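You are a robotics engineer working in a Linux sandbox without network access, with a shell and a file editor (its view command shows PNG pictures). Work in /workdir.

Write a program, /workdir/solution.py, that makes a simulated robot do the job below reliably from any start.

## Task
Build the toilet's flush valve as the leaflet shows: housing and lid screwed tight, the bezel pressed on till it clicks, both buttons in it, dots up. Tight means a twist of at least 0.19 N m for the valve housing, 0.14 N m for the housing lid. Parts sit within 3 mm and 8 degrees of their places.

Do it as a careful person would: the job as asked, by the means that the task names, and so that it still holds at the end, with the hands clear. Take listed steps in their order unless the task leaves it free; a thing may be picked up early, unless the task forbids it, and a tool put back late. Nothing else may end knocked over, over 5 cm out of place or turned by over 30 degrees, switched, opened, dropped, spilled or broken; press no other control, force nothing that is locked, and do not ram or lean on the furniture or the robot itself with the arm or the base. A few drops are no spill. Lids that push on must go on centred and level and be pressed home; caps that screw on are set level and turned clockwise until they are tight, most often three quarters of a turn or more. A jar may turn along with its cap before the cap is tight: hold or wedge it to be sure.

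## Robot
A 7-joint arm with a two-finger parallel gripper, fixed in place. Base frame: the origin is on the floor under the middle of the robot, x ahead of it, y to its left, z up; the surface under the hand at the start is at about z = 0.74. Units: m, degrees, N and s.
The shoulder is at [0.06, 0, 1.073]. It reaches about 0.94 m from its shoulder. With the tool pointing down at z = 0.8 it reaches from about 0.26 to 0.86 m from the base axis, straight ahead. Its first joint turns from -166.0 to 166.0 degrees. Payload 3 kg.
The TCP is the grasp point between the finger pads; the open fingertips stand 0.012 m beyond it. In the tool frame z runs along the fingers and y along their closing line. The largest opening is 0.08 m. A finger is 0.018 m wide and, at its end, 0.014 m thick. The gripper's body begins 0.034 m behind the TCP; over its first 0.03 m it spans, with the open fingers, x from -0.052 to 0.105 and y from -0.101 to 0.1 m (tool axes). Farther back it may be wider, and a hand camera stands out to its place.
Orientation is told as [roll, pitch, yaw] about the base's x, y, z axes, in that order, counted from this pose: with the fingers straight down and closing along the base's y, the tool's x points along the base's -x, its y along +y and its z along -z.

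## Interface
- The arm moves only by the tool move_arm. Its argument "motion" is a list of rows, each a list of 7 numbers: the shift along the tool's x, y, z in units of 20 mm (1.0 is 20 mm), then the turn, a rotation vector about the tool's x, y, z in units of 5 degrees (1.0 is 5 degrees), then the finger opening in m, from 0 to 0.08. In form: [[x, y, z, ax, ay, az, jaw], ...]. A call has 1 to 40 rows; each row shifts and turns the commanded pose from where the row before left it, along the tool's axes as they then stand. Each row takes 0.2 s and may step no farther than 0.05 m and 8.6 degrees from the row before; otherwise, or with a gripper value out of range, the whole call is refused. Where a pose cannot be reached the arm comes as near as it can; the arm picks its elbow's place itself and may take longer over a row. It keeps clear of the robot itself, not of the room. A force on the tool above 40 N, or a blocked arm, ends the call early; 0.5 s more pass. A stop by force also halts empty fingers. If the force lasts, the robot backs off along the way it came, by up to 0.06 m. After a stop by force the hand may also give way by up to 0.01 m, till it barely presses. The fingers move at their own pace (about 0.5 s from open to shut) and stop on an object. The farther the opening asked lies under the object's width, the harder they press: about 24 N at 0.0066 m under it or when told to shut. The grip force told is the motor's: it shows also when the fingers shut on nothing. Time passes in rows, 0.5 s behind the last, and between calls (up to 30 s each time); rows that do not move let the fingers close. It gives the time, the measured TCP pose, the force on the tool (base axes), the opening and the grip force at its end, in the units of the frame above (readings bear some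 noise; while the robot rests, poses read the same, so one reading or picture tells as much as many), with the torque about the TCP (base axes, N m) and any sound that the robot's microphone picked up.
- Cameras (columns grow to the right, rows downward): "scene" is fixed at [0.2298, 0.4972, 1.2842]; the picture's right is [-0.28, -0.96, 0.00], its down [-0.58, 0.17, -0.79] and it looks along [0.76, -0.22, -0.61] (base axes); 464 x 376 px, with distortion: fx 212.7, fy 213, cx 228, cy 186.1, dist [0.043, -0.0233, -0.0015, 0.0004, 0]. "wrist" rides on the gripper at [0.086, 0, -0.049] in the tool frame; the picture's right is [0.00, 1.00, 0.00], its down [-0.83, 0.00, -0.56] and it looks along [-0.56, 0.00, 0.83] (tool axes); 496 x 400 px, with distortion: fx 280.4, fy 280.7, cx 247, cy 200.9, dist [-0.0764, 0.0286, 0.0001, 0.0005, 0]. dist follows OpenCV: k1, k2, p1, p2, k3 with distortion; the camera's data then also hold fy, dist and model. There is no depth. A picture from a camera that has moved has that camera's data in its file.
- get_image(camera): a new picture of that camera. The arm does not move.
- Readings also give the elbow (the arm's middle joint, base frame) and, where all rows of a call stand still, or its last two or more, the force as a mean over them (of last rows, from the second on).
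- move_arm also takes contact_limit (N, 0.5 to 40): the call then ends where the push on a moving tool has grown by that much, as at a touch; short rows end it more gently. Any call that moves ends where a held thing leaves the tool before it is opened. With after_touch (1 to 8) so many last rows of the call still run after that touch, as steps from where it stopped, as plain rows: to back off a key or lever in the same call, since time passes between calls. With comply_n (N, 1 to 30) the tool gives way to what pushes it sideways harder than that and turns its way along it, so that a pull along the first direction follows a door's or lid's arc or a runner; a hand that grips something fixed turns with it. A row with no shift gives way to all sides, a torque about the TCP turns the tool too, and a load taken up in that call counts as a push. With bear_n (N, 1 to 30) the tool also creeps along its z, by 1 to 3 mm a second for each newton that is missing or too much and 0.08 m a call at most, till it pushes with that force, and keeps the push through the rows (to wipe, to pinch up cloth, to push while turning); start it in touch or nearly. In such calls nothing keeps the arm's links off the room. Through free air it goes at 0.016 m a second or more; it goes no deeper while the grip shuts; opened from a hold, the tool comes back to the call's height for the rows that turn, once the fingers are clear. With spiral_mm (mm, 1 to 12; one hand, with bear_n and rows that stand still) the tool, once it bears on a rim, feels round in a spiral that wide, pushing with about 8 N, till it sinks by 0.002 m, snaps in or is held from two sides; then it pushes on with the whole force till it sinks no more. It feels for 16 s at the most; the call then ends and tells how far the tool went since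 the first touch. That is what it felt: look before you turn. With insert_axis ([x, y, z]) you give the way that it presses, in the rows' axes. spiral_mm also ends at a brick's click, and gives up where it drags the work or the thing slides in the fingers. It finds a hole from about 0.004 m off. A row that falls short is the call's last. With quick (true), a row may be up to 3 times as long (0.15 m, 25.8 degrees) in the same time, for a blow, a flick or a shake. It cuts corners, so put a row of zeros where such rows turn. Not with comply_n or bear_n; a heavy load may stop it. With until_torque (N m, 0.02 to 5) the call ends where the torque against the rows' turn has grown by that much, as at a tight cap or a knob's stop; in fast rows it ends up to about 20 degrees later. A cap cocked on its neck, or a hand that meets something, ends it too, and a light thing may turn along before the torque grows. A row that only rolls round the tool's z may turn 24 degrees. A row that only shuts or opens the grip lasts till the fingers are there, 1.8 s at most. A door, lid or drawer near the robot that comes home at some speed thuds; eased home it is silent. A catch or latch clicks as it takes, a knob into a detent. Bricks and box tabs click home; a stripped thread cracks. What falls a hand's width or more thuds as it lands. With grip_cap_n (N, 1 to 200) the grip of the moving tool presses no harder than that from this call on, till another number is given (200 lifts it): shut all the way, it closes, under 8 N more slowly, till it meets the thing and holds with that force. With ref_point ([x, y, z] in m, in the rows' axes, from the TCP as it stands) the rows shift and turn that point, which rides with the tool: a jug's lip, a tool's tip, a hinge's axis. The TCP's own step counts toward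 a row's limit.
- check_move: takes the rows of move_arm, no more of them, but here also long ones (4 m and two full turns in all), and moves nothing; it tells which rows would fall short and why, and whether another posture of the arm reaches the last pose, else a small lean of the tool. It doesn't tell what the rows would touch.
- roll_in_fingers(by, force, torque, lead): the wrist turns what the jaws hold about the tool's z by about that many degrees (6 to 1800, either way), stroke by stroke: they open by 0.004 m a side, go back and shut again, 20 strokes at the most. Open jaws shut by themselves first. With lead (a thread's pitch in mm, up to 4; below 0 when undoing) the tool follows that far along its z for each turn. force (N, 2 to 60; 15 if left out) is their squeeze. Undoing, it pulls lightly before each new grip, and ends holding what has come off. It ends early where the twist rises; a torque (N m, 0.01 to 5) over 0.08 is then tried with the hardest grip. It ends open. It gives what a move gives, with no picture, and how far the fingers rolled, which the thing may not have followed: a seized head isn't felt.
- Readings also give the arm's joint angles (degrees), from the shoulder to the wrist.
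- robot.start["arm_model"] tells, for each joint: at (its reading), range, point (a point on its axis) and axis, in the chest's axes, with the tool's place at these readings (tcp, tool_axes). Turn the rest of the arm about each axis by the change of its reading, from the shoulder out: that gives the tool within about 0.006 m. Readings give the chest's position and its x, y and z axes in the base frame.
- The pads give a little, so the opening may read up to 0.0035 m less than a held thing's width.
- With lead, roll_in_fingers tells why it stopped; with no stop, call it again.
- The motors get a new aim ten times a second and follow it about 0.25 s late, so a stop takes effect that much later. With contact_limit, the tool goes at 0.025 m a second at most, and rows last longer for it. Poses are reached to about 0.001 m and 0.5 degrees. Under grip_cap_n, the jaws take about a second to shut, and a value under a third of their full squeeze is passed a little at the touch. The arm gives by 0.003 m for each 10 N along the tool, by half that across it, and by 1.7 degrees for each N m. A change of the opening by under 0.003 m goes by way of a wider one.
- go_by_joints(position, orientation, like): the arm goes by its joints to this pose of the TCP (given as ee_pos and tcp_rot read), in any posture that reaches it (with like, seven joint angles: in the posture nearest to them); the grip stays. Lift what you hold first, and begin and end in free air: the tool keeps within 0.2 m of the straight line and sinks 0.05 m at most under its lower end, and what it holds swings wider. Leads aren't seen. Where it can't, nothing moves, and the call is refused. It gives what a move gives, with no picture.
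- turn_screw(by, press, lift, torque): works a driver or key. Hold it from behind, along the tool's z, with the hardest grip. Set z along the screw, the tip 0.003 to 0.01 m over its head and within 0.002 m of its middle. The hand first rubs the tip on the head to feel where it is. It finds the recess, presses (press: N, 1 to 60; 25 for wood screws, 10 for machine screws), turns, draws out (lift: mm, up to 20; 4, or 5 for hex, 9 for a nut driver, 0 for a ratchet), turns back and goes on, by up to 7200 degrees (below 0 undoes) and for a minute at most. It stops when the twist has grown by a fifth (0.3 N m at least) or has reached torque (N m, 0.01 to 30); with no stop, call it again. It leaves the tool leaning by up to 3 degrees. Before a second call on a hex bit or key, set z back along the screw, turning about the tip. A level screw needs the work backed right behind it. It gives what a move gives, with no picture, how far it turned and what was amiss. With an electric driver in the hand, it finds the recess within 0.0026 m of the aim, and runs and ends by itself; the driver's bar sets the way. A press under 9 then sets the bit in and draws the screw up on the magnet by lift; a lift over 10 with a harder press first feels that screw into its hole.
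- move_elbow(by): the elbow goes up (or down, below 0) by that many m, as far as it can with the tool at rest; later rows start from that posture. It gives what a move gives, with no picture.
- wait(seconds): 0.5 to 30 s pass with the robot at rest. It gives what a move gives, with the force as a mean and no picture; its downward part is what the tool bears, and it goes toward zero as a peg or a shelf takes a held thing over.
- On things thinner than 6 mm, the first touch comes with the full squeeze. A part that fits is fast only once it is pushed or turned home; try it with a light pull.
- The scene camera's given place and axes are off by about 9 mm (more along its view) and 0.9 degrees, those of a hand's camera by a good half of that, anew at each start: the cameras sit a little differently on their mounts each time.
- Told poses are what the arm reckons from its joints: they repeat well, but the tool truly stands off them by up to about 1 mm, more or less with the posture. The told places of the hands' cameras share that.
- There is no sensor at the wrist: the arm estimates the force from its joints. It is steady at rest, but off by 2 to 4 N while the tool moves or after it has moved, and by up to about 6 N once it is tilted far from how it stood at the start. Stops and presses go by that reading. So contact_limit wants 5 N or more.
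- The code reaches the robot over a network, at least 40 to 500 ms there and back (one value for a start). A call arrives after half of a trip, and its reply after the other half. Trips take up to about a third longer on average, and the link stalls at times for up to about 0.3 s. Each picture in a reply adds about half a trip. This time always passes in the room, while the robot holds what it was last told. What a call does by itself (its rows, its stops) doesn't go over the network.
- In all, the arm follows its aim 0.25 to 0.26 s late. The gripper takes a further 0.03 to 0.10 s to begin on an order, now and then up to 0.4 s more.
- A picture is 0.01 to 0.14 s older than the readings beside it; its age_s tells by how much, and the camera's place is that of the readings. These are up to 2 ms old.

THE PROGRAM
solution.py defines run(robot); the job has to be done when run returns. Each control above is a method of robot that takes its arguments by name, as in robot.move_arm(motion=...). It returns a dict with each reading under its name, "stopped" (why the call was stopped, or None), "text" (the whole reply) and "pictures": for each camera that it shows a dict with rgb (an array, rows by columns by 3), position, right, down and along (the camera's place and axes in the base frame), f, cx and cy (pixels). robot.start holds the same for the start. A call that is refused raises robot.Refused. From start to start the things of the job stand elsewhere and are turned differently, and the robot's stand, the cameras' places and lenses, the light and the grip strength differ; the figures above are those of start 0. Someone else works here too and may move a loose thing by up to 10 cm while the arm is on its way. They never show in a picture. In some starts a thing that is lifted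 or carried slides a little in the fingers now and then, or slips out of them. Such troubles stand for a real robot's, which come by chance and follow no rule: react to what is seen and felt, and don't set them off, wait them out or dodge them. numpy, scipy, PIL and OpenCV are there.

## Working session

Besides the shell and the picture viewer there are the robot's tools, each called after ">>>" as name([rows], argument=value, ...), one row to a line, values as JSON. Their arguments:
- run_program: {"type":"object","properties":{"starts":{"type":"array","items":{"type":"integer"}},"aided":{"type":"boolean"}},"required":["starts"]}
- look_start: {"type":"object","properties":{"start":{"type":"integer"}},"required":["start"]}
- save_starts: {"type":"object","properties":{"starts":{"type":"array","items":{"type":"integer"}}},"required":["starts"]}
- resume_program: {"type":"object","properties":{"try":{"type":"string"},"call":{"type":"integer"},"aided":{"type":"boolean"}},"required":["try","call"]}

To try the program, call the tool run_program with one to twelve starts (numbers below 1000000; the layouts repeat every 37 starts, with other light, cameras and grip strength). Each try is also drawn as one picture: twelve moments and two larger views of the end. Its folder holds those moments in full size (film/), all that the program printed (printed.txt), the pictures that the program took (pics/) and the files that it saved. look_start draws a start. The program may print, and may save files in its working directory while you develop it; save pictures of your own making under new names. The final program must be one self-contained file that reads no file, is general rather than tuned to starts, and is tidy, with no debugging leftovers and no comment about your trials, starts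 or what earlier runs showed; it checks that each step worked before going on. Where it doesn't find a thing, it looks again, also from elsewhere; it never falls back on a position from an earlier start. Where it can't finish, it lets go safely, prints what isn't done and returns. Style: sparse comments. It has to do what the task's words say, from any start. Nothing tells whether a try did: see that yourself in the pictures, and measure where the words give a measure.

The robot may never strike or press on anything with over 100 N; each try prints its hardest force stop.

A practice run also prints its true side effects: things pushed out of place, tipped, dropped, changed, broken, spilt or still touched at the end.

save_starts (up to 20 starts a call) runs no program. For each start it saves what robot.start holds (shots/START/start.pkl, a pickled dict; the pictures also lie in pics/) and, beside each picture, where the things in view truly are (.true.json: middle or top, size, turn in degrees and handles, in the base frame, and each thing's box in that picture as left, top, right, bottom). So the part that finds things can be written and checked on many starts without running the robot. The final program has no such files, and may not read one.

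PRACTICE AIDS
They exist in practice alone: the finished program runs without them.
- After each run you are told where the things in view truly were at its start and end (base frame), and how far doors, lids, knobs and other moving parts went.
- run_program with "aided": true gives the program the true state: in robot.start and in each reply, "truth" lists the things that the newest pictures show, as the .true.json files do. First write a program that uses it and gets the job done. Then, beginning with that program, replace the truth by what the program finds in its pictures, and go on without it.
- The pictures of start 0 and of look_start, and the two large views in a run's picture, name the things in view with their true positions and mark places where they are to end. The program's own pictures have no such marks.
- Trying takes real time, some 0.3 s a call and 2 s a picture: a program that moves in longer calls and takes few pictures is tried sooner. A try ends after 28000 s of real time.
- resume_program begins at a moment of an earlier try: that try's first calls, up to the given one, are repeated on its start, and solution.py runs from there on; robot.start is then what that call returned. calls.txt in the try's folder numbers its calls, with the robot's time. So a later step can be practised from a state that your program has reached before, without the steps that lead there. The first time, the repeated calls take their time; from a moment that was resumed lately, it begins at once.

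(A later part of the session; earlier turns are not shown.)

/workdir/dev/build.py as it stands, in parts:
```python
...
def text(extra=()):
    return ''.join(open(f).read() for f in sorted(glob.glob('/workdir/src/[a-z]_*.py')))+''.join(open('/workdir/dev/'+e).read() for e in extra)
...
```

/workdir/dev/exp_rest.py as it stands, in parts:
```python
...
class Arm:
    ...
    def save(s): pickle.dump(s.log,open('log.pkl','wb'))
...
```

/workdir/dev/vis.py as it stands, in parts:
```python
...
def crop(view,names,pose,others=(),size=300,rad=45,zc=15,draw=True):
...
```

```bash
cd /workdir; sed -n 1481,1790p solution.py
```

```text
        far = np.arange(8, HEIGHT[name] - pivot + 14, 6) if match < 0.2 or name in LONG else ()
        moved, better = max([slid(0, ())] + [slid(down, (0, 2, 4)) for down in (2, *far)], key=second_of)
        self.grasp = self.grasp._replace(square=max(match, better) > 0.14)
        seen = moved if self.grasp.square and better > 1.2 * match + 0.03 else np.r_[expected[:5], seen[5]]
        self.load = name, hold_of(seen, self.arm.pose)
        return view, seen

    def let_go(self, rise):
        self.arm.grip(self.arm.gap + 14)
        self.load = None
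        self.arm.move(raised(self.arm.pose, rise), speed=100)

    def free_spots(self, start):
        """Bare places of the table within easy reach, the nearest to start and the base first."""
        grid = self.table
        free = (grid.ring_mean(self.bare, 0, 70) > 0.9) & grid.within(SHOULDER, 700) & ~grid.within(SHOULDER, 400)
        free &= ~grid.within(self.base, 160)
        spots, points = lifted(grid.xy[::14, ::14][free[::14, ::14]], self.floor), self.obstacles()
        reach = np.where(points[:, 2] > self.floor + 40, 125, 70)
        cost = [np.linalg.norm(spot - start[:3]) + np.linalg.norm(spot - self.base[:3]) / 2
                + 10 * max(0, (reach - np.linalg.norm(points[:, :2] - spot[:2], axis=1)).max()) for spot in spots]
        return spots[np.argsort(cost)]

    def resting_pose(self, spot, tool):
        yaw, tilt, spin = self.grasp.rest
        return resting(self.load[0], spot, tool[3] + yaw, tilt, spin)

    def places_to_rest(self):
        """Spots and tool poses for putting the held part down, if possible where it can well be taken again."""
        arm, (name, hold), points = self.arm, self.load, self.obstacles()
        cost, tilt = release_tilt(name, hold, self.grasp.rest[1])
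        tilt = tilt if self.grasp.square and cost < np.inf else arm.pose[4]
        spots, tried = self.free_spots(arm.pose), 0
        for spot in (spots[k * k // 6 + k] for k in range(40) if k * k // 6 + k < len(spots)):
            same = arm.pose[3] + azimuth(spot) - azimuth(arm.pose)
            for yaw in sorted(yaws(spot)[::4], key=lambda yaw: abs(yaw - same)):
                tool = tool_to_rest(name, hold, spot, yaw, tilt)
                if spare_reach(tool) > 10 and clearance(tool, OPEN, points, self.floor, self.load) > 15:
                    self.loose[name], tried = self.resting_pose(spot, tool), tried + 1
                    tipped = is_tipped(self.loose[name])
                    again = self.best_grasp(name, True, rough=False) if tipped else self.grasp_when_due(name)
                    del self.loose[name]
                    if again and again.cost < 12 + tried / 8 or tried > 160:
                        yield spot, tool
                        break

    def set_down(self):
        """Puts the held part on a free spot, as upright as the grasp allows."""
        name = self.load[0]
        for spot, tool in islice(self.places_to_rest(), 0, 18, 3):
            if self.bring(raised(tool, 20 if self.grasp.square else 35)):
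                break
        else:
            raise Trouble(f"there is no room to put the {TITLE[name]} down")
        if self.grasp.square:
            self.look_at_hold()
            cost, tilt = release_tilt(name, self.load[1], self.grasp.rest[1])
            tilt = np.clip(tilt, tool[4] - 8, tool[4] + 8) if cost < np.inf else tool[4]
            tool = tool_to_rest(name, self.load[1], spot, tool[3], tilt)
        self.carry(raised(tool, 15 if self.grasp.square else 30), raised(tool, -1), contact_limit=7)
        pose = self.resting_pose(spot, tool)
        self.let_go(HOVER)
        if self.grasp.square and not is_tipped(pose):
            self.loose[name] = pose
        elif not self.study(name, spot):
            self.fallen[name] = spot

    def ways_out(self, name):
        """Costs and directions of sliding a part along the table, away from what hems it in."""
        part, points = self.loose[name], self.beside(name)
        tall = points[points[:, 2] > self.floor + 40]
        for way in map(towards, range(0, 360, 20)):
            gaps = [distance_to(name, part + np.r_[by * way, 0, 0, 0], points) for by in range(0, SHOVE + 1, 10)]
            end = middle_of(name, part) + SHOVE * way
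            before, after = (abs(np.linalg.norm(point[:2] - SHOULDER[:2]) - 610) for point in (part, end))
            if min(gaps) > min(gaps[0], 0) - 2 and after < max(230, before - 20):
                room = min(np.linalg.norm(tall[:, :2] - end[:2], axis=1).min(), 140)
                yield -room / 3 - 20 * self.bare[self.table.within(end, 80)].mean(), way

    def strokes(self, name):
        """First and last poses of strokes with which the shut fingers can shove a part, the handiest first."""
        part, points = self.loose[name], self.beside(name)
        skin, middle, options = placed(SKIN[name], part), middle_of(name, part), []
        for (cost, way), yaw, tilt in product(self.ways_out(name), yaws(part)[::3], (0, -15, -25, -35, 20, 35)):
            along, across, _ = ((skin - middle) @ turn("z", heading(way))).T
            low, top = self.at_least(name, middle - 99 * UP, yaw, tilt)[2], skin[:, 2].max()
            for share, z in product((0, 0.6, -0.6), (low, low + 5, top - 8, top + 5)):
                met = (skin[:, 2] > z - 9) & (np.abs(across - share * across.max()) < 10)
                if z >= low and met.any():
                    xy = middle + (along[met].min() - 12) * way + share * across.max() * np.cross(UP, way)
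                    options.append((cost + abs(tilt) / 5 + 15 * abs(share) + (z - low) / 6,
                                    np.r_[xy[:2], z, yaw, tilt], np.r_[way, 0, 0]))
        for _, first, way in sorted(options, key=first_of):
            if spare_reach(first) < 0 or clearance(first, 0, points, self.floor) < 2:
                continue
            for _ in range(5):
                first = first - 5 * way * (clearance(first, 0, skin, self.floor) < 2)
            down, on = (list(poses_along([first, end])) for end in (raised(first, HOVER), first + SHOVE * way))
            if (clearance(first + 8 * way, np.inf, skin, self.floor) > 2
                    and all(clearance(pose, 0, skin, self.floor) > 1 for pose in [first] + down)
                    and all(spare_reach(pose) > 0 and clearance(pose, 0, points, self.floor) > 2
                            for pose in [first] + down + on)):
                yield first, on[-1]

    def shove(self, name):
        """Pushes a part that the fingers cannot get around into the open; tells whether there was a way."""
        arm = self.arm
        for first, last in islice(self.strokes(name), 4):
            arm.grip(0)
            if self.travel(raised(first, HOVER)):
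                if arm.move(first, contact_limit=8):
                    arm.move(last, contact_limit=10)
                end = middle_of(name, self.loose.pop(name)) + (arm.pose - first)[:3]
                arm.move(raised(arm.pose, HOVER), speed=100)
                arm.grip(OPEN)
                if not self.study(name, np.r_[end[:2], self.floor]):
                    self.search(name, end)
                return True
        return False

    def is_awkward(self, name):
        """Whether a part leans by the plate in a way that neither the pictures nor the fingers have mastered."""
        part = self.loose[name]
        place = np.r_[middle_of(name, part)[:2], self.floor]
        missed = any(np.linalg.norm(tool[:2] - place[:2]) < 25 for tool in self.failed)
        return is_tipped(part) and len(self.levels(name, place)) > 1 and (missed or self.sureness[name] < 0.2)

    def fetch(self, name):
        """Takes a part with the fingers straight down, first moving it or what is in its way."""
        stuck = False
        for attempt in range(12):
            if self.pick(name):
                return
            if attempt % 3 < 2 and self.is_awkward(name) and self.shove(name):
                continue
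            blocking = (other for other in list(self.loose) if other != name and self.best_grasp(name, True, other))
            if self.pick(name, any_way=True) or any(self.pick(other, any_way=True) for other in blocking):
                self.tidy_up()
            elif not self.shove(name):
                if stuck:
                    break
                stuck = True
                self.search(name, self.loose[name])
        raise Lost(f"the {TITLE[name]} is out of reach")

    def tidy_up(self):
        """Puts down what the hand holds, and finds what has fallen."""
        if self.load:
            self.set_down()
        for name in list(self.fallen):
            self.arm.grip(OPEN)
            self.search(name, self.fallen.pop(name))


THREADED = ("housing", "lid")
PITCH, RUNNING_GRIP, TIGHTENING_GRIP, TIGHT = 4.0, 13, 22, 0.3


class Job(Handler):
    """Fits the parts, one after the other."""

    def clear_the_way(self, name):
        """Moves the later parts that the hand could not take straight to the valve when their turn comes."""
        for later in ORDER[ORDER.index(name) + 1:]:
            if later in self.loose and not self.grasp_when_due(later) and self.pick(later, any_way=True):
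                self.tidy_up()

    def line_up(self, name):
        """Holds the part just over its place, by what the pictures show of both."""
        arm, seat = self.arm, self.seat(name)
        place = np.r_[seat[:2], self.floor + HEIGHTS[name][0] + 10]
        choices = self.fitting_yaws(name, self.load[1])
        if not choices or not self.bring(raised(tool_for(self.load[1], place, choices[0]), 12 + SAG * (name in LONG))):
            raise Trouble(f"there is no room to fit the {TITLE[name]}")
        yaw, mark = choices[0], "bezel" if name in BUTTONS else "base"
        for _ in range(4):
            view, seen = self.look_at_hold()
            if not self.grasp.square or abs(self.load[1][4]) > 14 or arm.gap < WIDTH[name] - 10:
                raise Trouble(f"the {TITLE[name]} sits askew in the fingers")
            known = dict(self.around())[mark]
            found, match = fit([mark], known, [view], (1, 1, 0, 0, 0, 0), self.around(mark)[1:] + [(name, seen)])
            if match > 0.2:
                place[:2] = seat[:2] + found[:2] - known[:2]
            if name in ORIENTED:
                yaw += wrap(seat[5] - self.load[1][5] - yaw)
            goal = tool_for(self.load[1], place, yaw)
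            settled = np.linalg.norm(goal[:3] - arm.pose[:3]) < 0.6 and np.abs(goal[3:] - arm.pose[3:]).max() < 1
            self.carry(goal, speed=50)
            if settled:
                break

    def foot(self):
        return held_pose(self.load[1], self.arm.pose)[2] - self.floor

    def insert(self, name):
        """Lowers the held part onto the valve as far as the hand goes with it."""
        arm, release = self.arm, HEIGHTS[name][1]
        rests = name not in ("washer", "blue", "green")
        for aside in (0, 0, 0.8, -0.8):
            self.line_up(name)
            top = arm.pose + np.r_[aside * towards(arm.pose[3]), 0, 0]
            arm.clicked = False
            self.carry(top, raised(top, release - 3 * rests - self.foot()), speed=40, contact_limit=12)
            if name == "bezel" and not arm.clicked:
                self.carry(raised(arm.pose, release - 7 - self.foot()), speed=20, contact_limit=25)
            if self.foot() < release + 2 and (name != "bezel" or arm.clicked):
                return
            self.carry(top, speed=50)
            if arm.is_blocked():
                self.fallen[name] = self.base
                self.let_go(HOVER)
                raise Trouble(f"the {TITLE[name]} jammed on the valve")
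        raise Trouble(f"the {TITLE[name]} does not go on")

    def screw(self, name, height):
        """Turns a part clockwise, stroke by stroke, till the pads slip on it under a measured grip."""
        arm, home = self.arm, self.floor + HEIGHTS[name][2] + GRIP_HEIGHT[name]

        def twist(by, **options):
            arm.move(np.r_[arm.pose[:2], max(arm.pose[2] - PITCH * by / 360, home), arm.pose[3] - by, 0], **options)
            return arm.twist()

        for _ in range(7):
            arm.grip(WIDTH[name] + 12)
            arm.look()
            arm.move(*(np.r_[self.base[:2], height, yaw, 0] for yaw in (arm.pose[3], azimuth(self.base) + 185)))
            arm.grip(0, cap=RUNNING_GRIP)
            if arm.gap < WIDTH[name] - 6:
                break
            twist(210, until_torque=0.3)
            arm.grip(0, cap=TIGHTENING_GRIP)
            twists = [twist(6) for _ in range(4)]
            while np.mean(twists[-4:]) > 0.15 and sum(twists[-7:]) < 7 * TIGHT and len(twists) < 13:
                twists.append(twist(6))
            if sum(twists[-7:]) >= 7 * TIGHT:
                print(f"The {TITLE[name]} is tight at {np.mean(twists[-7:]):.2f} N m.")
                return True
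            height = arm.pose[2]
        return False

    def is_seated(self, name, pose):
        off = pose - self.seat(name)
        return not is_tipped(pose) and np.abs(off[:3]).max() < 2.5 and (name not in ORIENTED or abs(wrap(off[5])) < 6)

    def put_on(self, name):
        """Takes a part to the valve and makes it fast there; tells whether that worked."""
        self.clear_the_way(name)
        pose = self.loose.get(name)
        there = pose is not None and self.on_valve(pose) and not is_tipped(pose)
        there = there and pose[2] < self.floor + HEIGHTS[name][1] + 2.5
        if there and name in THREADED:
            self.arm.grip(WIDTH[name] + 12)
            if not self.travel(np.r_[self.base[:2], self.over(name), azimuth(self.base) + 185, 0]):
                raise Trouble(f"there is no room to turn the {TITLE[name]}")
        elif not there or name == "bezel" or not self.is_seated(name, pose):
            self.fetch(name)
            self.insert(name)
            pose, self.load = held_pose(self.load[1], self.arm.pose), None
        fast = name not in THREADED or self.screw(name, pose[2] + GRIP_HEIGHT[name])
        self.let_go(max(0, self.over(name) - self.arm.pose[2]))
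        self.loose[name] = self.seat(name)
        pose = self.inspect(name)
        if pose is None:
            self.fallen[name] = self.base
        elif fast and self.is_seated(name, pose):
            self.built[name] = pose if name == "bezel" else self.seat(name)
            del self.loose[name]
        else:
            self.loose[name] = pose
        return name in self.built

    def add(self, name):
        """Fits a part, starting afresh when it falls or does not end up in its place."""
        for _ in range(8):
            try:
                self.tidy_up()
                if self.put_on(name):
                    return
                reason = f"the {TITLE[name]} does not sit fast in its place"
            except Lost:
                raise
            except Trouble as trouble:
                reason = str(trouble)
            print(f"Setback: {reason}.")
        raise Trouble(reason)

    def withdraw(self):
        """Puts down what the hand still holds and takes the hand up out of the way."""
        if self.load:
            with suppress(Trouble):
                self.set_down()
        if self.load:
            self.arm.move(np.r_[self.arm.pose[:2], self.floor + 10, self.arm.pose[3:]], contact_limit=7)
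            self.let_go(HOVER)
        if self.table is not None:
            self.travel(np.r_[polar(450, azimuth(self.base))[:2], self.floor + 330, azimuth(self.base), 0])


def run(robot):
    job = Job(robot)
    try:
        job.survey()
        for name in ORDER:
            job.add(name)
        print("The valve is built.")
    except (Trouble, robot.Refused) as trouble:
        missing = ", ".join(TITLE[name] for name in ORDER if name not in job.built)
        print(f"Stopped: {trouble}. Not fitted: {missing}.")
    job.withdraw()
```

>>> run_program(starts=[300,301,302,303,304,305,306,307,308,309,310,311], aided=false)

```text
start 300: the program ran to its end; ended at 743 s after 466 calls; force stops 0; side effects: none; picture: runs/047_start300/film.png
truly, at the start (base frame, m): seal washer middle [0.508, 0.317, 0.744], turned -15.0 degrees; overflow tube middle [0.547, 0.421, 0.784], turned -130.0 degrees; blue float middle [0.638, 0.422, 0.755], turned -142.0 degrees; green float middle [0.509, 0.134, 0.75], turned 74.0 degrees; large flush button middle [0.736, -0.032, 0.753], turned 114.0 degrees; small flush button middle [0.659, 0.603, 0.753], turned 70.0 degrees; valve housing middle [0.763, 0.343, 0.786], turned -69.0 degrees; housing lid middle [0.542, -0.078, 0.757], turned -86.0 degrees; button bezel middle [0.624, 0.532, 0.757], turned -97.0 degrees
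truly, at the end (base frame, m): seal washer middle [0.6, 0.25, 0.774], turned -16.0 degrees; blue float middle [0.6, 0.25, 0.798], turned -143.0 degrees; green float middle [0.6, 0.25, 0.823], turned 72.0 degrees; large flush button middle [0.6, 0.24, 0.892], turned -89.0 degrees; small flush button middle [0.599, 0.265, 0.892], turned -89.0 degrees; valve housing middle [0.6, 0.25, 0.806], turned 110.0 degrees; housing lid middle [0.6, 0.25, 0.857], turned -80.0 degrees; button bezel middle [0.6, 0.25, 0.878], turned -89.0 degrees
The valve housing is tight at 0.43 N m.
The housing lid is tight at 0.47 N m.
Setback: the large button slipped out.
The valve is built.

start 301: the program ran to its end; ended at 727 s after 418 calls; force stops 0; side effects: none; picture: runs/047_start301/film.png
truly, at the start (base frame, m): seal washer middle [0.533, 0.216, 0.744], turned 9.0 degrees; overflow tube middle [0.603, 0.061, 0.784], turned 46.0 degrees; blue float middle [0.715, 0.05, 0.755], turned 165.0 degrees; green float middle [0.774, 0.13, 0.75], turned 67.0 degrees; large flush button middle [0.726, -0.058, 0.753], turned 116.0 degrees; small flush button middle [0.669, 0.575, 0.753], turned -50.0 degrees; valve housing middle [0.609, 0.439, 0.786], turned -120.0 degrees; housing lid middle [0.424, 0.058, 0.757], turned 75.0 degrees; button bezel middle [0.782, 0.264, 0.757], turned -25.0 degrees
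truly, at the end (base frame, m): seal washer middle [0.65, 0.2, 0.774], turned 8.0 degrees; blue float middle [0.65, 0.2, 0.798], turned 165.0 degrees; green float middle [0.65, 0.201, 0.823], turned 66.0 degrees; large flush button middle [0.651, 0.19, 0.892], turned -90.0 degrees; small flush button middle [0.65, 0.215, 0.892], turned -90.0 degrees; valve housing middle [0.65, 0.2, 0.806], turned 59.0 degrees; housing lid middle [0.65, 0.2, 0.857], turned 75.0 degrees; button bezel middle [0.65, 0.2, 0.878], turned -90.0 degrees
The valve housing is tight at 0.40 N m.
The housing lid is tight at 0.30 N m.
The valve is built.

start 302: the program ran to its end; ended at 711 s after 485 calls; force stops 0; side effects: none; picture: runs/047_start302/film.png
truly, at the start (base frame, m): seal washer middle [0.659, 0.432, 0.744], turned -17.0 degrees; overflow tube middle [0.81, -0.027, 0.784], turned -87.0 degrees; blue float middle [0.601, 0.252, 0.755], turned 31.0 degrees; green float middle [0.627, 0.089, 0.75], turned 38.0 degrees; large flush button middle [0.836, -0.111, 0.753], turned 148.0 degrees; small flush button middle [0.539, 0.35, 0.753], turned -76.0 degrees; valve housing middle [0.796, 0.46, 0.786], turned 48.0 degrees; housing lid middle [0.741, -0.208, 0.757], turned 112.0 degrees; button bezel middle [0.729, 0.246, 0.757], turned 49.0 degrees
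truly, at the end (base frame, m): seal washer middle [0.751, 0.1, 0.774], turned -19.0 degrees; blue float middle [0.75, 0.101, 0.798], turned 29.0 degrees; green float middle [0.751, 0.1, 0.823], turned 37.0 degrees; large flush button middle [0.749, 0.09, 0.892], turned -91.0 degrees; small flush button middle [0.75, 0.116, 0.892], turned -91.0 degrees; valve housing middle [0.75, 0.1, 0.806], turned -82.0 degrees; housing lid middle [0.75, 0.1, 0.857], turned 112.0 degrees; button bezel middle [0.75, 0.1, 0.878], turned -91.0 degrees
The valve housing is tight at 0.31 N m.
The housing lid is tight at 0.37 N m.
The valve is built.

start 303: the program ran to its end; ended at 816 s after 503 calls; force stops 0; side effects: none; picture: runs/047_start303/film.png
truly, at the start (base frame, m): seal washer middle [0.708, 0.45, 0.744], turned 68.0 degrees; overflow tube middle [0.404, 0.218, 0.784], turned 106.0 degrees; blue float middle [0.626, 0.331, 0.755], turned 149.0 degrees; green float middle [0.7, 0.08, 0.75], turned 82.0 degrees; large flush button middle [0.761, 0.105, 0.753], turned -30.0 degrees; small flush button middle [0.617, 0.569, 0.753], turned -130.0 degrees; valve housing middle [0.474, 0.302, 0.786], turned 38.0 degrees; housing lid middle [0.474, -0.121, 0.757], turned -72.0 degrees; button bezel middle [0.705, 0.316, 0.757], turned 7.0 degrees
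truly, at the end (base frame, m): seal washer middle [0.6, 0.2, 0.774], turned 85.0 degrees; blue float middle [0.6, 0.2, 0.798], turned 149.0 degrees; green float middle [0.6, 0.2, 0.823], turned 80.0 degrees; large flush button middle [0.599, 0.19, 0.892], turned -90.0 degrees; small flush button middle [0.6, 0.215, 0.892], turned -90.0 degrees; valve housing middle [0.6, 0.2, 0.806], turned -143.0 degrees; housing lid middle [0.6, 0.2, 0.857], turned -60.0 degrees; button bezel middle [0.6, 0.2, 0.878], turned -90.0 degrees
Setback: the large button slipped out.
The valve housing is tight at 0.35 N m.
The housing lid is tight at 0.35 N m.
The valve is built.

start 304: the program ran to its end; ended at 634 s after 417 calls; force stops 0; side effects: none; picture: runs/047_start304/film.png
truly, at the start (base frame, m): seal washer middle [0.609, 0.311, 0.744], turned -69.0 degrees; overflow tube middle [0.483, -0.001, 0.784], turned 117.0 degrees; blue float middle [0.675, 0.232, 0.755], turned 29.0 degrees; green float middle [0.462, 0.212, 0.75], turned 147.0 degrees; large flush button middle [0.713, 0.047, 0.753], turned -175.0 degrees; small flush button middle [0.767, 0.101, 0.753], turned 66.0 degrees; valve housing middle [0.622, -0.086, 0.786], turned 123.0 degrees; housing lid middle [0.524, -0.209, 0.757], turned 86.0 degrees; button bezel middle [0.72, 0.435, 0.757], turned -144.0 degrees
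truly, at the end (base frame, m): seal washer middle [0.6, 0.1, 0.774], turned -61.0 degrees; blue float middle [0.6, 0.099, 0.798], turned 30.0 degrees; green float middle [0.6, 0.1, 0.823], turned 145.0 degrees; large flush button middle [0.6, 0.09, 0.892], turned -90.0 degrees; small flush button middle [0.6, 0.115, 0.892], turned -89.0 degrees; valve housing middle [0.6, 0.1, 0.806], turned -58.0 degrees; housing lid middle [0.6, 0.1, 0.857], turned 86.0 degrees; button bezel middle [0.6, 0.1, 0.878], turned -89.0 degrees
The valve housing is tight at 0.43 N m.
The housing lid is tight at 0.65 N m.
The valve is built.

start 305: the program ran to its end; ended at 649 s after 408 calls; force stops 0; side effects: none; picture: runs/047_start305/film.png
truly, at the start (base frame, m): seal washer middle [0.613, -0.059, 0.744], turned -80.0 degrees; overflow tube middle [0.433, 0.065, 0.784], turned -115.0 degrees; blue float middle [0.505, 0.09, 0.755], turned 103.0 degrees; green float middle [0.469, -0.141, 0.75], turned -11.0 degrees; large flush button middle [0.418, -0.224, 0.753], turned -29.0 degrees; small flush button middle [0.584, 0.28, 0.753], turned 59.0 degrees; valve housing middle [0.699, 0.271, 0.786], turned 137.0 degrees; housing lid middle [0.662, -0.257, 0.757], turned 61.0 degrees; button bezel middle [0.473, 0.316, 0.757], turned 130.0 degrees
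truly, at the end (base frame, m): seal washer middle [0.6, 0.1, 0.774], turned -79.0 degrees; blue float middle [0.601, 0.1, 0.798], turned 103.0 degrees; green float middle [0.6, 0.099, 0.823], turned -11.0 degrees; large flush button middle [0.6, 0.09, 0.892], turned -90.0 degrees; small flush button middle [0.6, 0.115, 0.892], turned -90.0 degrees; valve housing middle [0.6, 0.1, 0.806], turned -41.0 degrees; housing lid middle [0.6, 0.1, 0.857], turned 59.0 degrees; button bezel middle [0.6, 0.1, 0.878], turned -90.0 degrees
The valve housing is tight at 0.42 N m.
The housing lid is tight at 0.37 N m.
The valve is built.

start 306: the program ran to its end; ended at 815 s after 485 calls; force stops 0; side effects: none; picture: runs/047_start306/film.png
truly, at the start (base frame, m): seal washer middle [0.482, 0.049, 0.744], turned -38.0 degrees; overflow tube middle [0.682, 0.029, 0.784], turned 95.0 degrees; blue float middle [0.453, 0.248, 0.755], turned -174.0 degrees; green float middle [0.737, 0.279, 0.75], turned -79.0 degrees; large flush button middle [0.619, -0.035, 0.753], turned 77.0 degrees; small flush button middle [0.759, 0.352, 0.753], turned 45.0 degrees; valve housing middle [0.472, 0.432, 0.786], turned 41.0 degrees; housing lid middle [0.562, -0.172, 0.757], turned -71.0 degrees; button bezel middle [0.507, 0.33, 0.757], turned -155.0 degrees
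truly, at the end (base frame, m): seal washer middle [0.6, 0.151, 0.774], turned -39.0 degrees; blue float middle [0.601, 0.151, 0.798], turned -175.0 degrees; green float middle [0.601, 0.151, 0.823], turned -89.0 degrees; large flush button middle [0.6, 0.14, 0.892], turned -90.0 degrees; small flush button middle [0.6, 0.165, 0.892], turned -90.0 degrees; valve housing middle [0.6, 0.15, 0.806], turned -139.0 degrees; housing lid middle [0.6, 0.15, 0.857], turned -72.0 degrees; button bezel middle [0.6, 0.15, 0.878], turned -90.0 degrees
Setback: the overflow tube slipped out.
The valve housing is tight at 0.35 N m.
The housing lid is tight at 0.33 N m.
Setback: the bezel slipped out.
The valve is built.

start 307: the program ran to its end; ended at 795 s after 538 calls; force stops 0; side effects: none; picture: runs/047_start307/film.png
truly, at the start (base frame, m): seal washer middle [0.842, 0.181, 0.744], turned 97.0 degrees; overflow tube middle [0.767, 0.053, 0.784], turned -9.0 degrees; blue float middle [0.666, 0.592, 0.755], turned 130.0 degrees; green float middle [0.517, 0.209, 0.75], turned -62.0 degrees; large flush button middle [0.612, 0.22, 0.753], turned -146.0 degrees; small flush button middle [0.657, 0.397, 0.753], turned 2.0 degrees; valve housing middle [0.796, 0.327, 0.786], turned -36.0 degrees; housing lid middle [0.774, -0.108, 0.757], turned 115.0 degrees; button bezel middle [0.579, 0.402, 0.757], turned 154.0 degrees
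truly, at the end (base frame, m): seal washer middle [0.7, 0.201, 0.774], turned 55.0 degrees; blue float middle [0.7, 0.201, 0.798], turned 70.0 degrees; green float middle [0.7, 0.201, 0.823], turned 147.0 degrees; large flush button middle [0.699, 0.191, 0.892], turned -90.0 degrees; small flush button middle [0.7, 0.215, 0.892], turned -91.0 degrees; valve housing middle [0.7, 0.2, 0.806], turned 162.0 degrees; housing lid middle [0.7, 0.2, 0.857], turned 116.0 degrees; button bezel middle [0.7, 0.2, 0.878], turned -91.0 degrees
Setback: the green float does not sit fast in its place.
The valve housing is tight at 0.54 N m.
The housing lid is tight at 0.52 N m.
The valve is built.

start 308: the program ran to its end; ended at 781 s after 534 calls; force stops 0; side effects: none; picture: runs/047_start308/film.png
truly, at the start (base frame, m): seal washer middle [0.524, 0.141, 0.744], turned -140.0 degrees; overflow tube middle [0.738, -0.055, 0.784], turned -148.0 degrees; blue float middle [0.712, 0.267, 0.755], turned 25.0 degrees; green float middle [0.611, -0.025, 0.75], turned -75.0 degrees; large flush button middle [0.823, 0.133, 0.753], turned 78.0 degrees; small flush button middle [0.615, 0.133, 0.753], turned -63.0 degrees; valve housing middle [0.816, 0.212, 0.786], turned -154.0 degrees; housing lid middle [0.657, -0.14, 0.757], turned 175.0 degrees; button bezel middle [0.704, 0.545, 0.757], turned -148.0 degrees
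truly, at the end (base frame, m): seal washer middle [0.7, 0.1, 0.774], turned -138.0 degrees; blue float middle [0.7, 0.1, 0.798], turned 20.0 degrees; green float middle [0.7, 0.101, 0.823], turned -74.0 degrees; large flush button middle [0.701, 0.09, 0.892], turned -89.0 degrees; small flush button middle [0.699, 0.116, 0.892], turned -89.0 degrees; valve housing middle [0.7, 0.1, 0.806], turned 25.0 degrees; housing lid middle [0.7, 0.1, 0.857], turned -178.0 degrees; button bezel middle [0.7, 0.1, 0.878], turned -90.0 degrees
The valve housing is tight at 0.54 N m.
The housing lid is tight at 0.51 N m.
Setback: the bezel does not sit fast in its place.
Setback: the large button slipped out.
The valve is built.

start 309: the program ran to its end; ended at 677 s after 426 calls; force stops 0; side effects: none; picture: runs/047_start309/film.png
truly, at the start (base frame, m): seal washer middle [0.449, 0.246, 0.744], turned -96.0 degrees; overflow tube middle [0.728, 0.259, 0.784], turned 48.0 degrees; blue float middle [0.438, 0.436, 0.755], turned 138.0 degrees; green float middle [0.581, 0.033, 0.75], turned -79.0 degrees; large flush button middle [0.495, -0.114, 0.753], turned 139.0 degrees; small flush button middle [0.503, 0.515, 0.753], turned 43.0 degrees; valve housing middle [0.626, 0.377, 0.786], turned 173.0 degrees; housing lid middle [0.64, -0.111, 0.757], turned 135.0 degrees; button bezel middle [0.712, 0.465, 0.757], turned 88.0 degrees
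truly, at the end (base frame, m): seal washer middle [0.601, 0.25, 0.774], turned -101.0 degrees; blue float middle [0.6, 0.25, 0.798], turned 139.0 degrees; green float middle [0.6, 0.251, 0.823], turned -78.0 degrees; large flush button middle [0.6, 0.24, 0.892], turned -90.0 degrees; small flush button middle [0.601, 0.265, 0.892], turned -90.0 degrees; valve housing middle [0.6, 0.25, 0.806], turned -5.0 degrees; housing lid middle [0.6, 0.25, 0.857], turned 135.0 degrees; button bezel middle [0.6, 0.25, 0.878], turned -90.0 degrees
The valve housing is tight at 0.37 N m.
The housing lid is tight at 0.42 N m.
The valve is built.

start 310: the program ran to its end; ended at 772 s after 421 calls; force stops 0; side effects: none; picture: runs/047_start310/film.png
truly, at the start (base frame, m): seal washer middle [0.654, 0.508, 0.744], turned 110.0 degrees; overflow tube middle [0.733, -0.084, 0.784], turned 0.0 degrees; blue float middle [0.535, 0.167, 0.755], turned -154.0 degrees; green float middle [0.759, -0.15, 0.75], turned 25.0 degrees; large flush button middle [0.438, -0.047, 0.753], turned -129.0 degrees; small flush button middle [0.749, 0.177, 0.753], turned 113.0 degrees; valve housing middle [0.68, 0.425, 0.786], turned -110.0 degrees; housing lid middle [0.488, 0.051, 0.757], turned 91.0 degrees; button bezel middle [0.532, 0.251, 0.757], turned 82.0 degrees
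truly, at the end (base frame, m): seal washer middle [0.65, 0.1, 0.774], turned 109.0 degrees; blue float middle [0.65, 0.1, 0.798], turned -155.0 degrees; green float middle [0.65, 0.1, 0.823], turned 27.0 degrees; large flush button middle [0.65, 0.09, 0.892], turned -90.0 degrees; small flush button middle [0.649, 0.115, 0.892], turned -89.0 degrees; valve housing middle [0.65, 0.1, 0.806], turned 74.0 degrees; housing lid middle [0.65, 0.1, 0.857], turned 89.0 degrees; button bezel middle [0.65, 0.1, 0.878], turned -91.0 degrees
The valve housing is tight at 0.44 N m.
The housing lid is tight at 0.50 N m.
The valve is built.

start 311: the program ran to its end; ended at 909 s after 538 calls; force stops 0; side effects: none; picture: runs/047_start311/film.png
truly, at the start (base frame, m): seal washer middle [0.61, 0.576, 0.744], turned 126.0 degrees; overflow tube middle [0.521, 0.497, 0.784], turned -113.0 degrees; blue float middle [0.327, 0.491, 0.755], turned -161.0 degrees; green float middle [0.58, 0.277, 0.75], turned 72.0 degrees; large flush button middle [0.624, 0.41, 0.753], turned -105.0 degrees; small flush button middle [0.454, 0.731, 0.753], turned 0.0 degrees; valve housing middle [0.327, 0.835, 0.786], turned -170.0 degrees; housing lid middle [0.46, 0.41, 0.757], turned -173.0 degrees; button bezel middle [0.211, 0.539, 0.757], turned 79.0 degrees
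truly, at the end (base frame, m): seal washer middle [0.424, 0.565, 0.774], turned 133.0 degrees; blue float middle [0.425, 0.565, 0.798], turned 138.0 degrees; green float middle [0.424, 0.565, 0.823], turned 71.0 degrees; large flush button middle [0.432, 0.559, 0.892], turned -44.0 degrees; small flush button middle [0.414, 0.576, 0.892], turned -45.0 degrees; valve housing middle [0.424, 0.566, 0.806], turned 46.0 degrees; housing lid middle [0.424, 0.566, 0.857], turned -171.0 degrees; button bezel middle [0.424, 0.566, 0.878], turned -45.0 degrees
Setback: the blue float slipped out.
The valve housing is tight at 0.43 N m.
The housing lid is tight at 0.48 N m.
The valve is built.
```

```bash
cd /workdir/dev; cat end.py | head -40; python3 end.py "047_*" 2>&1 | tail -20; ls ../runs/047_start307 ; cat pp.py | head -30; for s in 300 303 306 307 308 311; do echo == $s; cat ../runs/047_start$s/printed.txt | head -20; done
```

```text
# end.py "0NN_*": one line per run
import glob,sys,re
for d in sorted(glob.glob(f'/workdir/runs/{sys.argv[1]}')):
    L=open(d+'/log.txt').read()
    print(d.split('/')[-1],'drops',L.count('** dropped'),'slips',L.count('slipped out')-L.count('** dropped'),'shoves',L.count('> shove'),'stops',L.count('passed its limit'),'searches',L.count('> search'),[l[11:50] for l in L.split('\n') if l.startswith('!!') and 'slipped' not in l][:3], 'TB' if 'Traceback' in L else '')
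Traceback (most recent call last):
  File "/workdir/dev/end.py", line 4, in <module>
    L=open(d+'/log.txt').read()
      ~~~~^^^^^^^^^^^^^^
FileNotFoundError: [Errno 2] No such file or directory: '/workdir/runs/047_start300/log.txt'
calls.txt
film
film.png
pics
printed.txt
solution.py
# pp.py RUN call... : the pictures of those calls side by side
import sys,glob
from PIL import Image, ImageDraw
r='/workdir/runs/'+sys.argv[1]; ps=sorted(glob.glob(r+'/pics/*wrist.png'),key=lambda p:int(p.split('/')[-1].split('_')[0]))
calls=[l.split()[0] for l in open(r+'/calls.txt') if 'get_image' in l]
S=Image.new('RGB',(len(sys.argv[2:])*434,350))
for k,c in enumerate(sys.argv[2:]):
    im=Image.open(ps[calls.index(c)+1]).convert('RGB').resize((434,350)); ImageDraw.Draw(im).text((4,4),c,fill=(255,255,0)); S.paste(im,(k*434,0))
S.save('/workdir/view/pp.png')
== 300
The valve housing is tight at 0.43 N m.
The housing lid is tight at 0.47 N m.
Setback: the large button slipped out.
The valve is built.
== 303
Setback: the large button slipped out.
The valve housing is tight at 0.35 N m.
The housing lid is tight at 0.35 N m.
The valve is built.
== 306
Setback: the overflow tube slipped out.
The valve housing is tight at 0.35 N m.
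The housing lid is tight at 0.33 N m.
Setback: the bezel slipped out.
The valve is built.
== 307
Setback: the green float does not sit fast in its place.
The valve housing is tight at 0.54 N m.
The housing lid is tight at 0.52 N m.
The valve is built.
== 308
The valve housing is tight at 0.54 N m.
The housing lid is tight at 0.51 N m.
Setback: the bezel does not sit fast in its place.
Setback: the large button slipped out.
The valve is built.
== 311
Setback: the blue float slipped out.
The valve housing is tight at 0.43 N m.
The housing lid is tight at 0.48 N m.
The valve is built.
```

View /workdir/runs/047_start306/film.png

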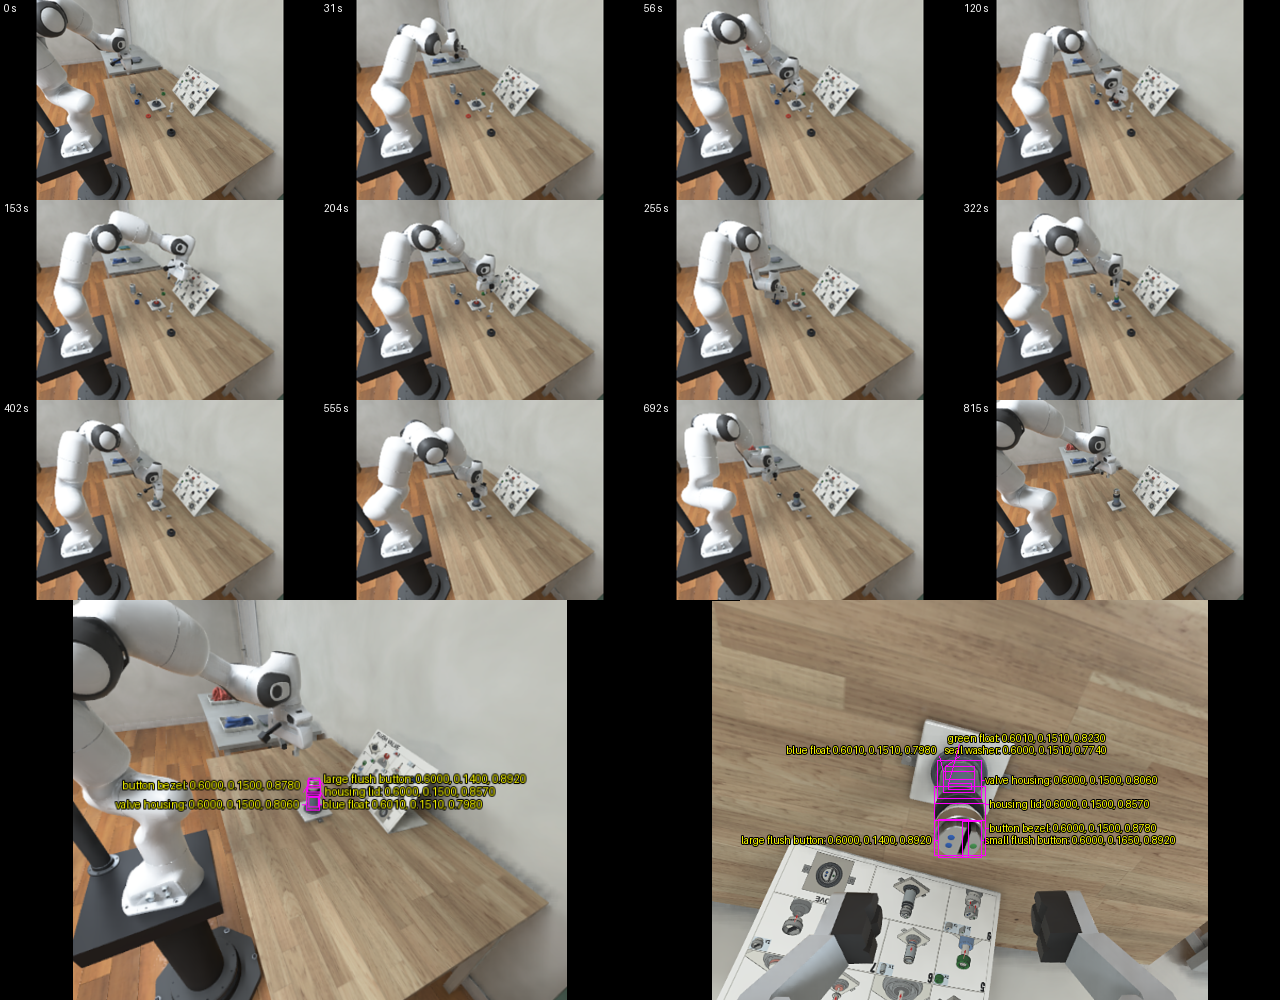

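```bash
cd /workdir/runs; head -5 047_start307/calls.txt | cut -c1-250; wc -l 047_start307/calls.txt 047_start308/calls.txt; ls 047_start307/pics | wc -l; ls 047_start307/pics | head -5; cat ../dev/tq.py | head -20
```

```text
1 1.4 s move_arm
2 1.5 s get_image
3 2.4 s move_arm
4 5.4 s move_arm
5 6.1 s move_arm
  538 047_start307/calls.txt
  534 047_start308/calls.txt
 1072 total
242
000_scene.json
000_scene.png
000_wrist.json
000_wrist.png
002_wrist.json
import re,sys,glob,numpy as np
for r in sorted(sum((glob.glob(f'/workdir/runs/{p}') for p in sys.argv[1:]),[])):
    txt=open(r+'/log.txt').read()
    for m in list(re.finditer(r'> screw (\w+) \n(.*?)\n> inspect',txt,re.S))[:2]:
        out=[]
        for l in m[2].split('\n'):
            t=re.search(r'Tz (\S+)',l)
            if not t: continue
            t=round(100*float(t[1]))
            if "'grip_cap_n': 200" in l: out.append(f'| o{t}')
            elif "until_torque" in l: out.append(f'run{t}'+('!' if 'torque' in l.split('gap')[1] else ''))
            elif ' mv1 ' in l: out.append(f'{t}')
        print(r.split('/')[-1][4:],m[1][:3],' '.join(out)[:210])
```

```bash
cd /workdir/runs; python3 - <<'E'
import glob
from PIL import Image, ImageDraw
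for s in (307,308):
    r=f'047_start{s}'
    ps=sorted(glob.glob(r+'/pics/*wrist.png'),key=lambda p:int(p.split('/')[-1].split('_')[0]))
    print(s,len(ps))
    W,H=124,100
    n=len(ps); cols=14
    S=Image.new('RGB',(cols*W,((n+cols-1)//cols)*H))
    for k,p in enumerate(ps):
        im=Image.open(p).convert('RGB').resize((W,H)); ImageDraw.Draw(im).text((2,2),str(k),fill=(255,255,0)); S.paste(im,((k%cols)*W,(k//cols)*H))
    S.save(f'/workdir/view/all{s}.png')
E
```

```text
307 120
308 121
```

View /workdir/view/all307.png

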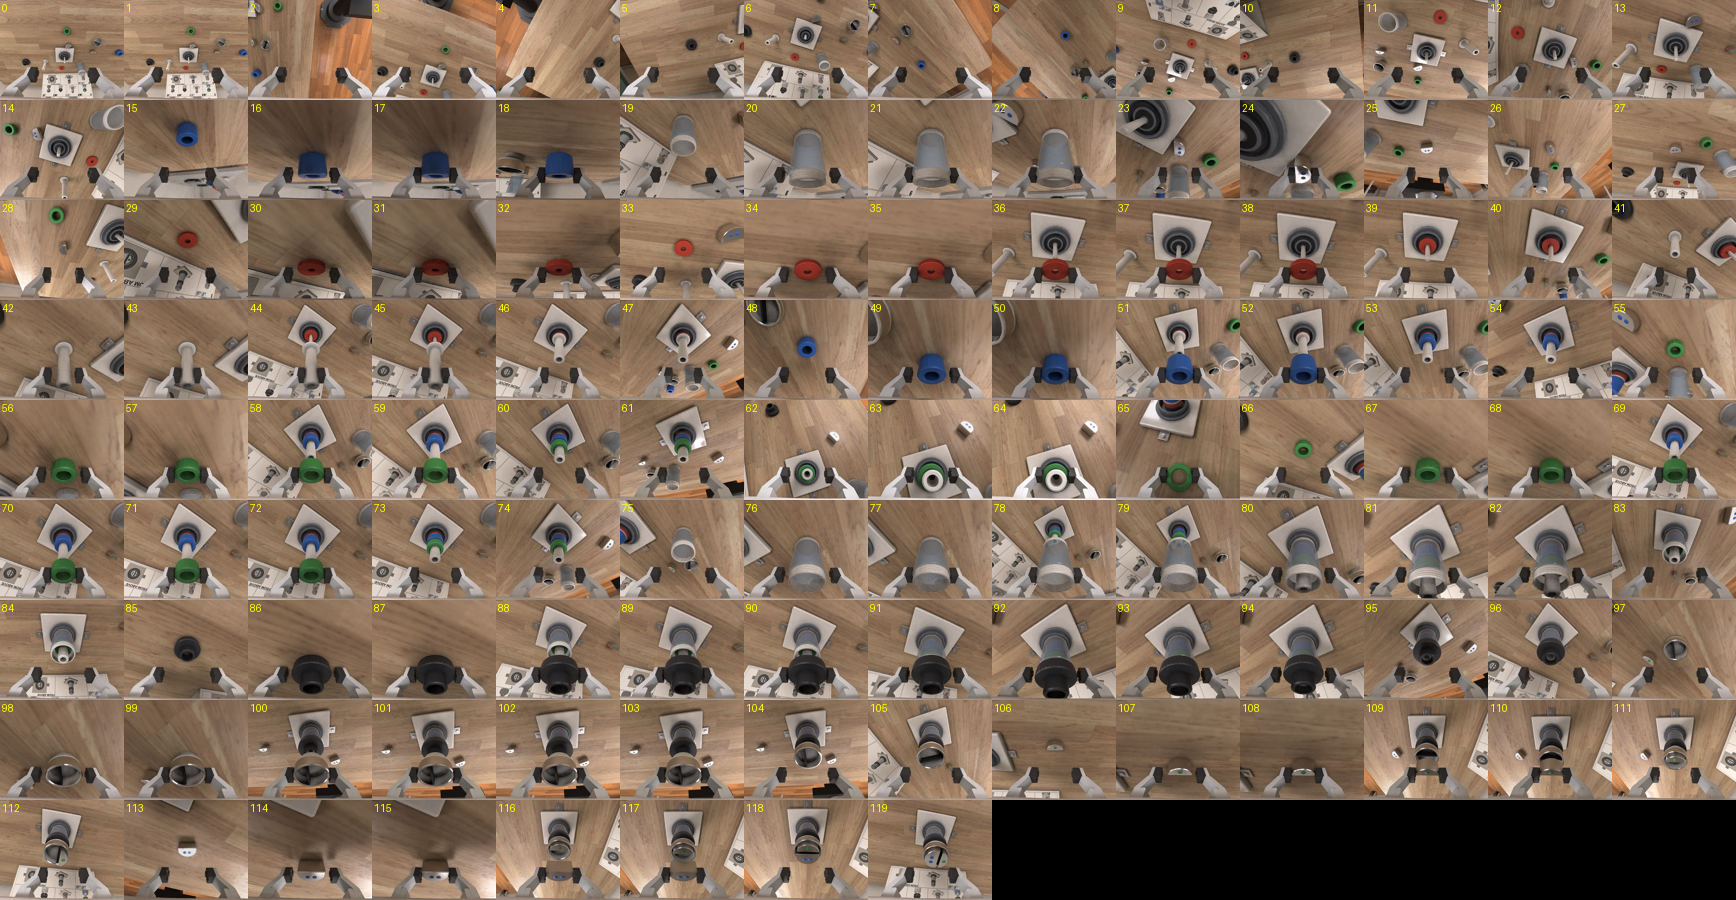

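View /workdir/view/all308.png

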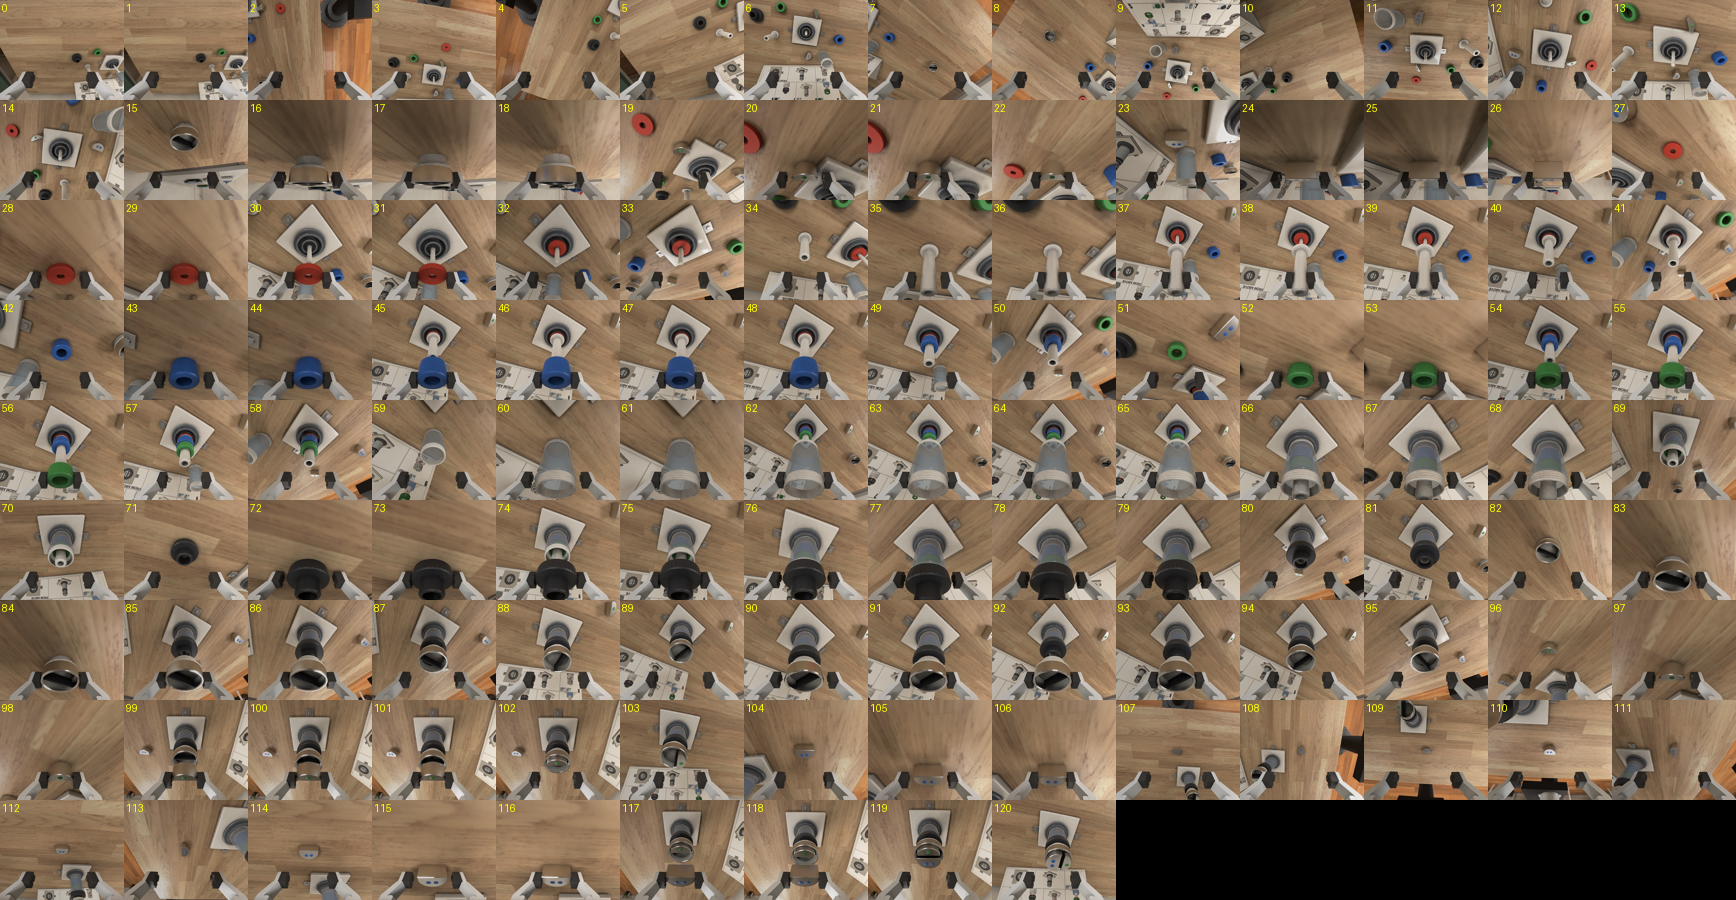

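```bash
cd /workdir/runs; python3 - <<'E'
import glob
from PIL import Image, ImageDraw
S=Image.new('RGB',(4*440,2*440))
for row,(s,ks) in enumerate(((307,(60,61,73,74)),(308,(87,88,94,95)))):
    ps=sorted(glob.glob(f'047_start{s}/pics/*wrist.png'),key=lambda p:int(p.split('/')[-1].split('_')[0]))
    for c,k in enumerate(ks):
        im=Image.open(ps[k]).convert('RGB').crop((128,90,368,330)).resize((440,440),Image.LANCZOS); ImageDraw.Draw(im).text((2,2),f'{s} {k} {ps[k].split("/")[-1]}',fill=(255,255,0)); S.paste(im,(c*440,row*440))
S.save('/workdir/view/cmp.png')
E
```

```text
(no output)
```

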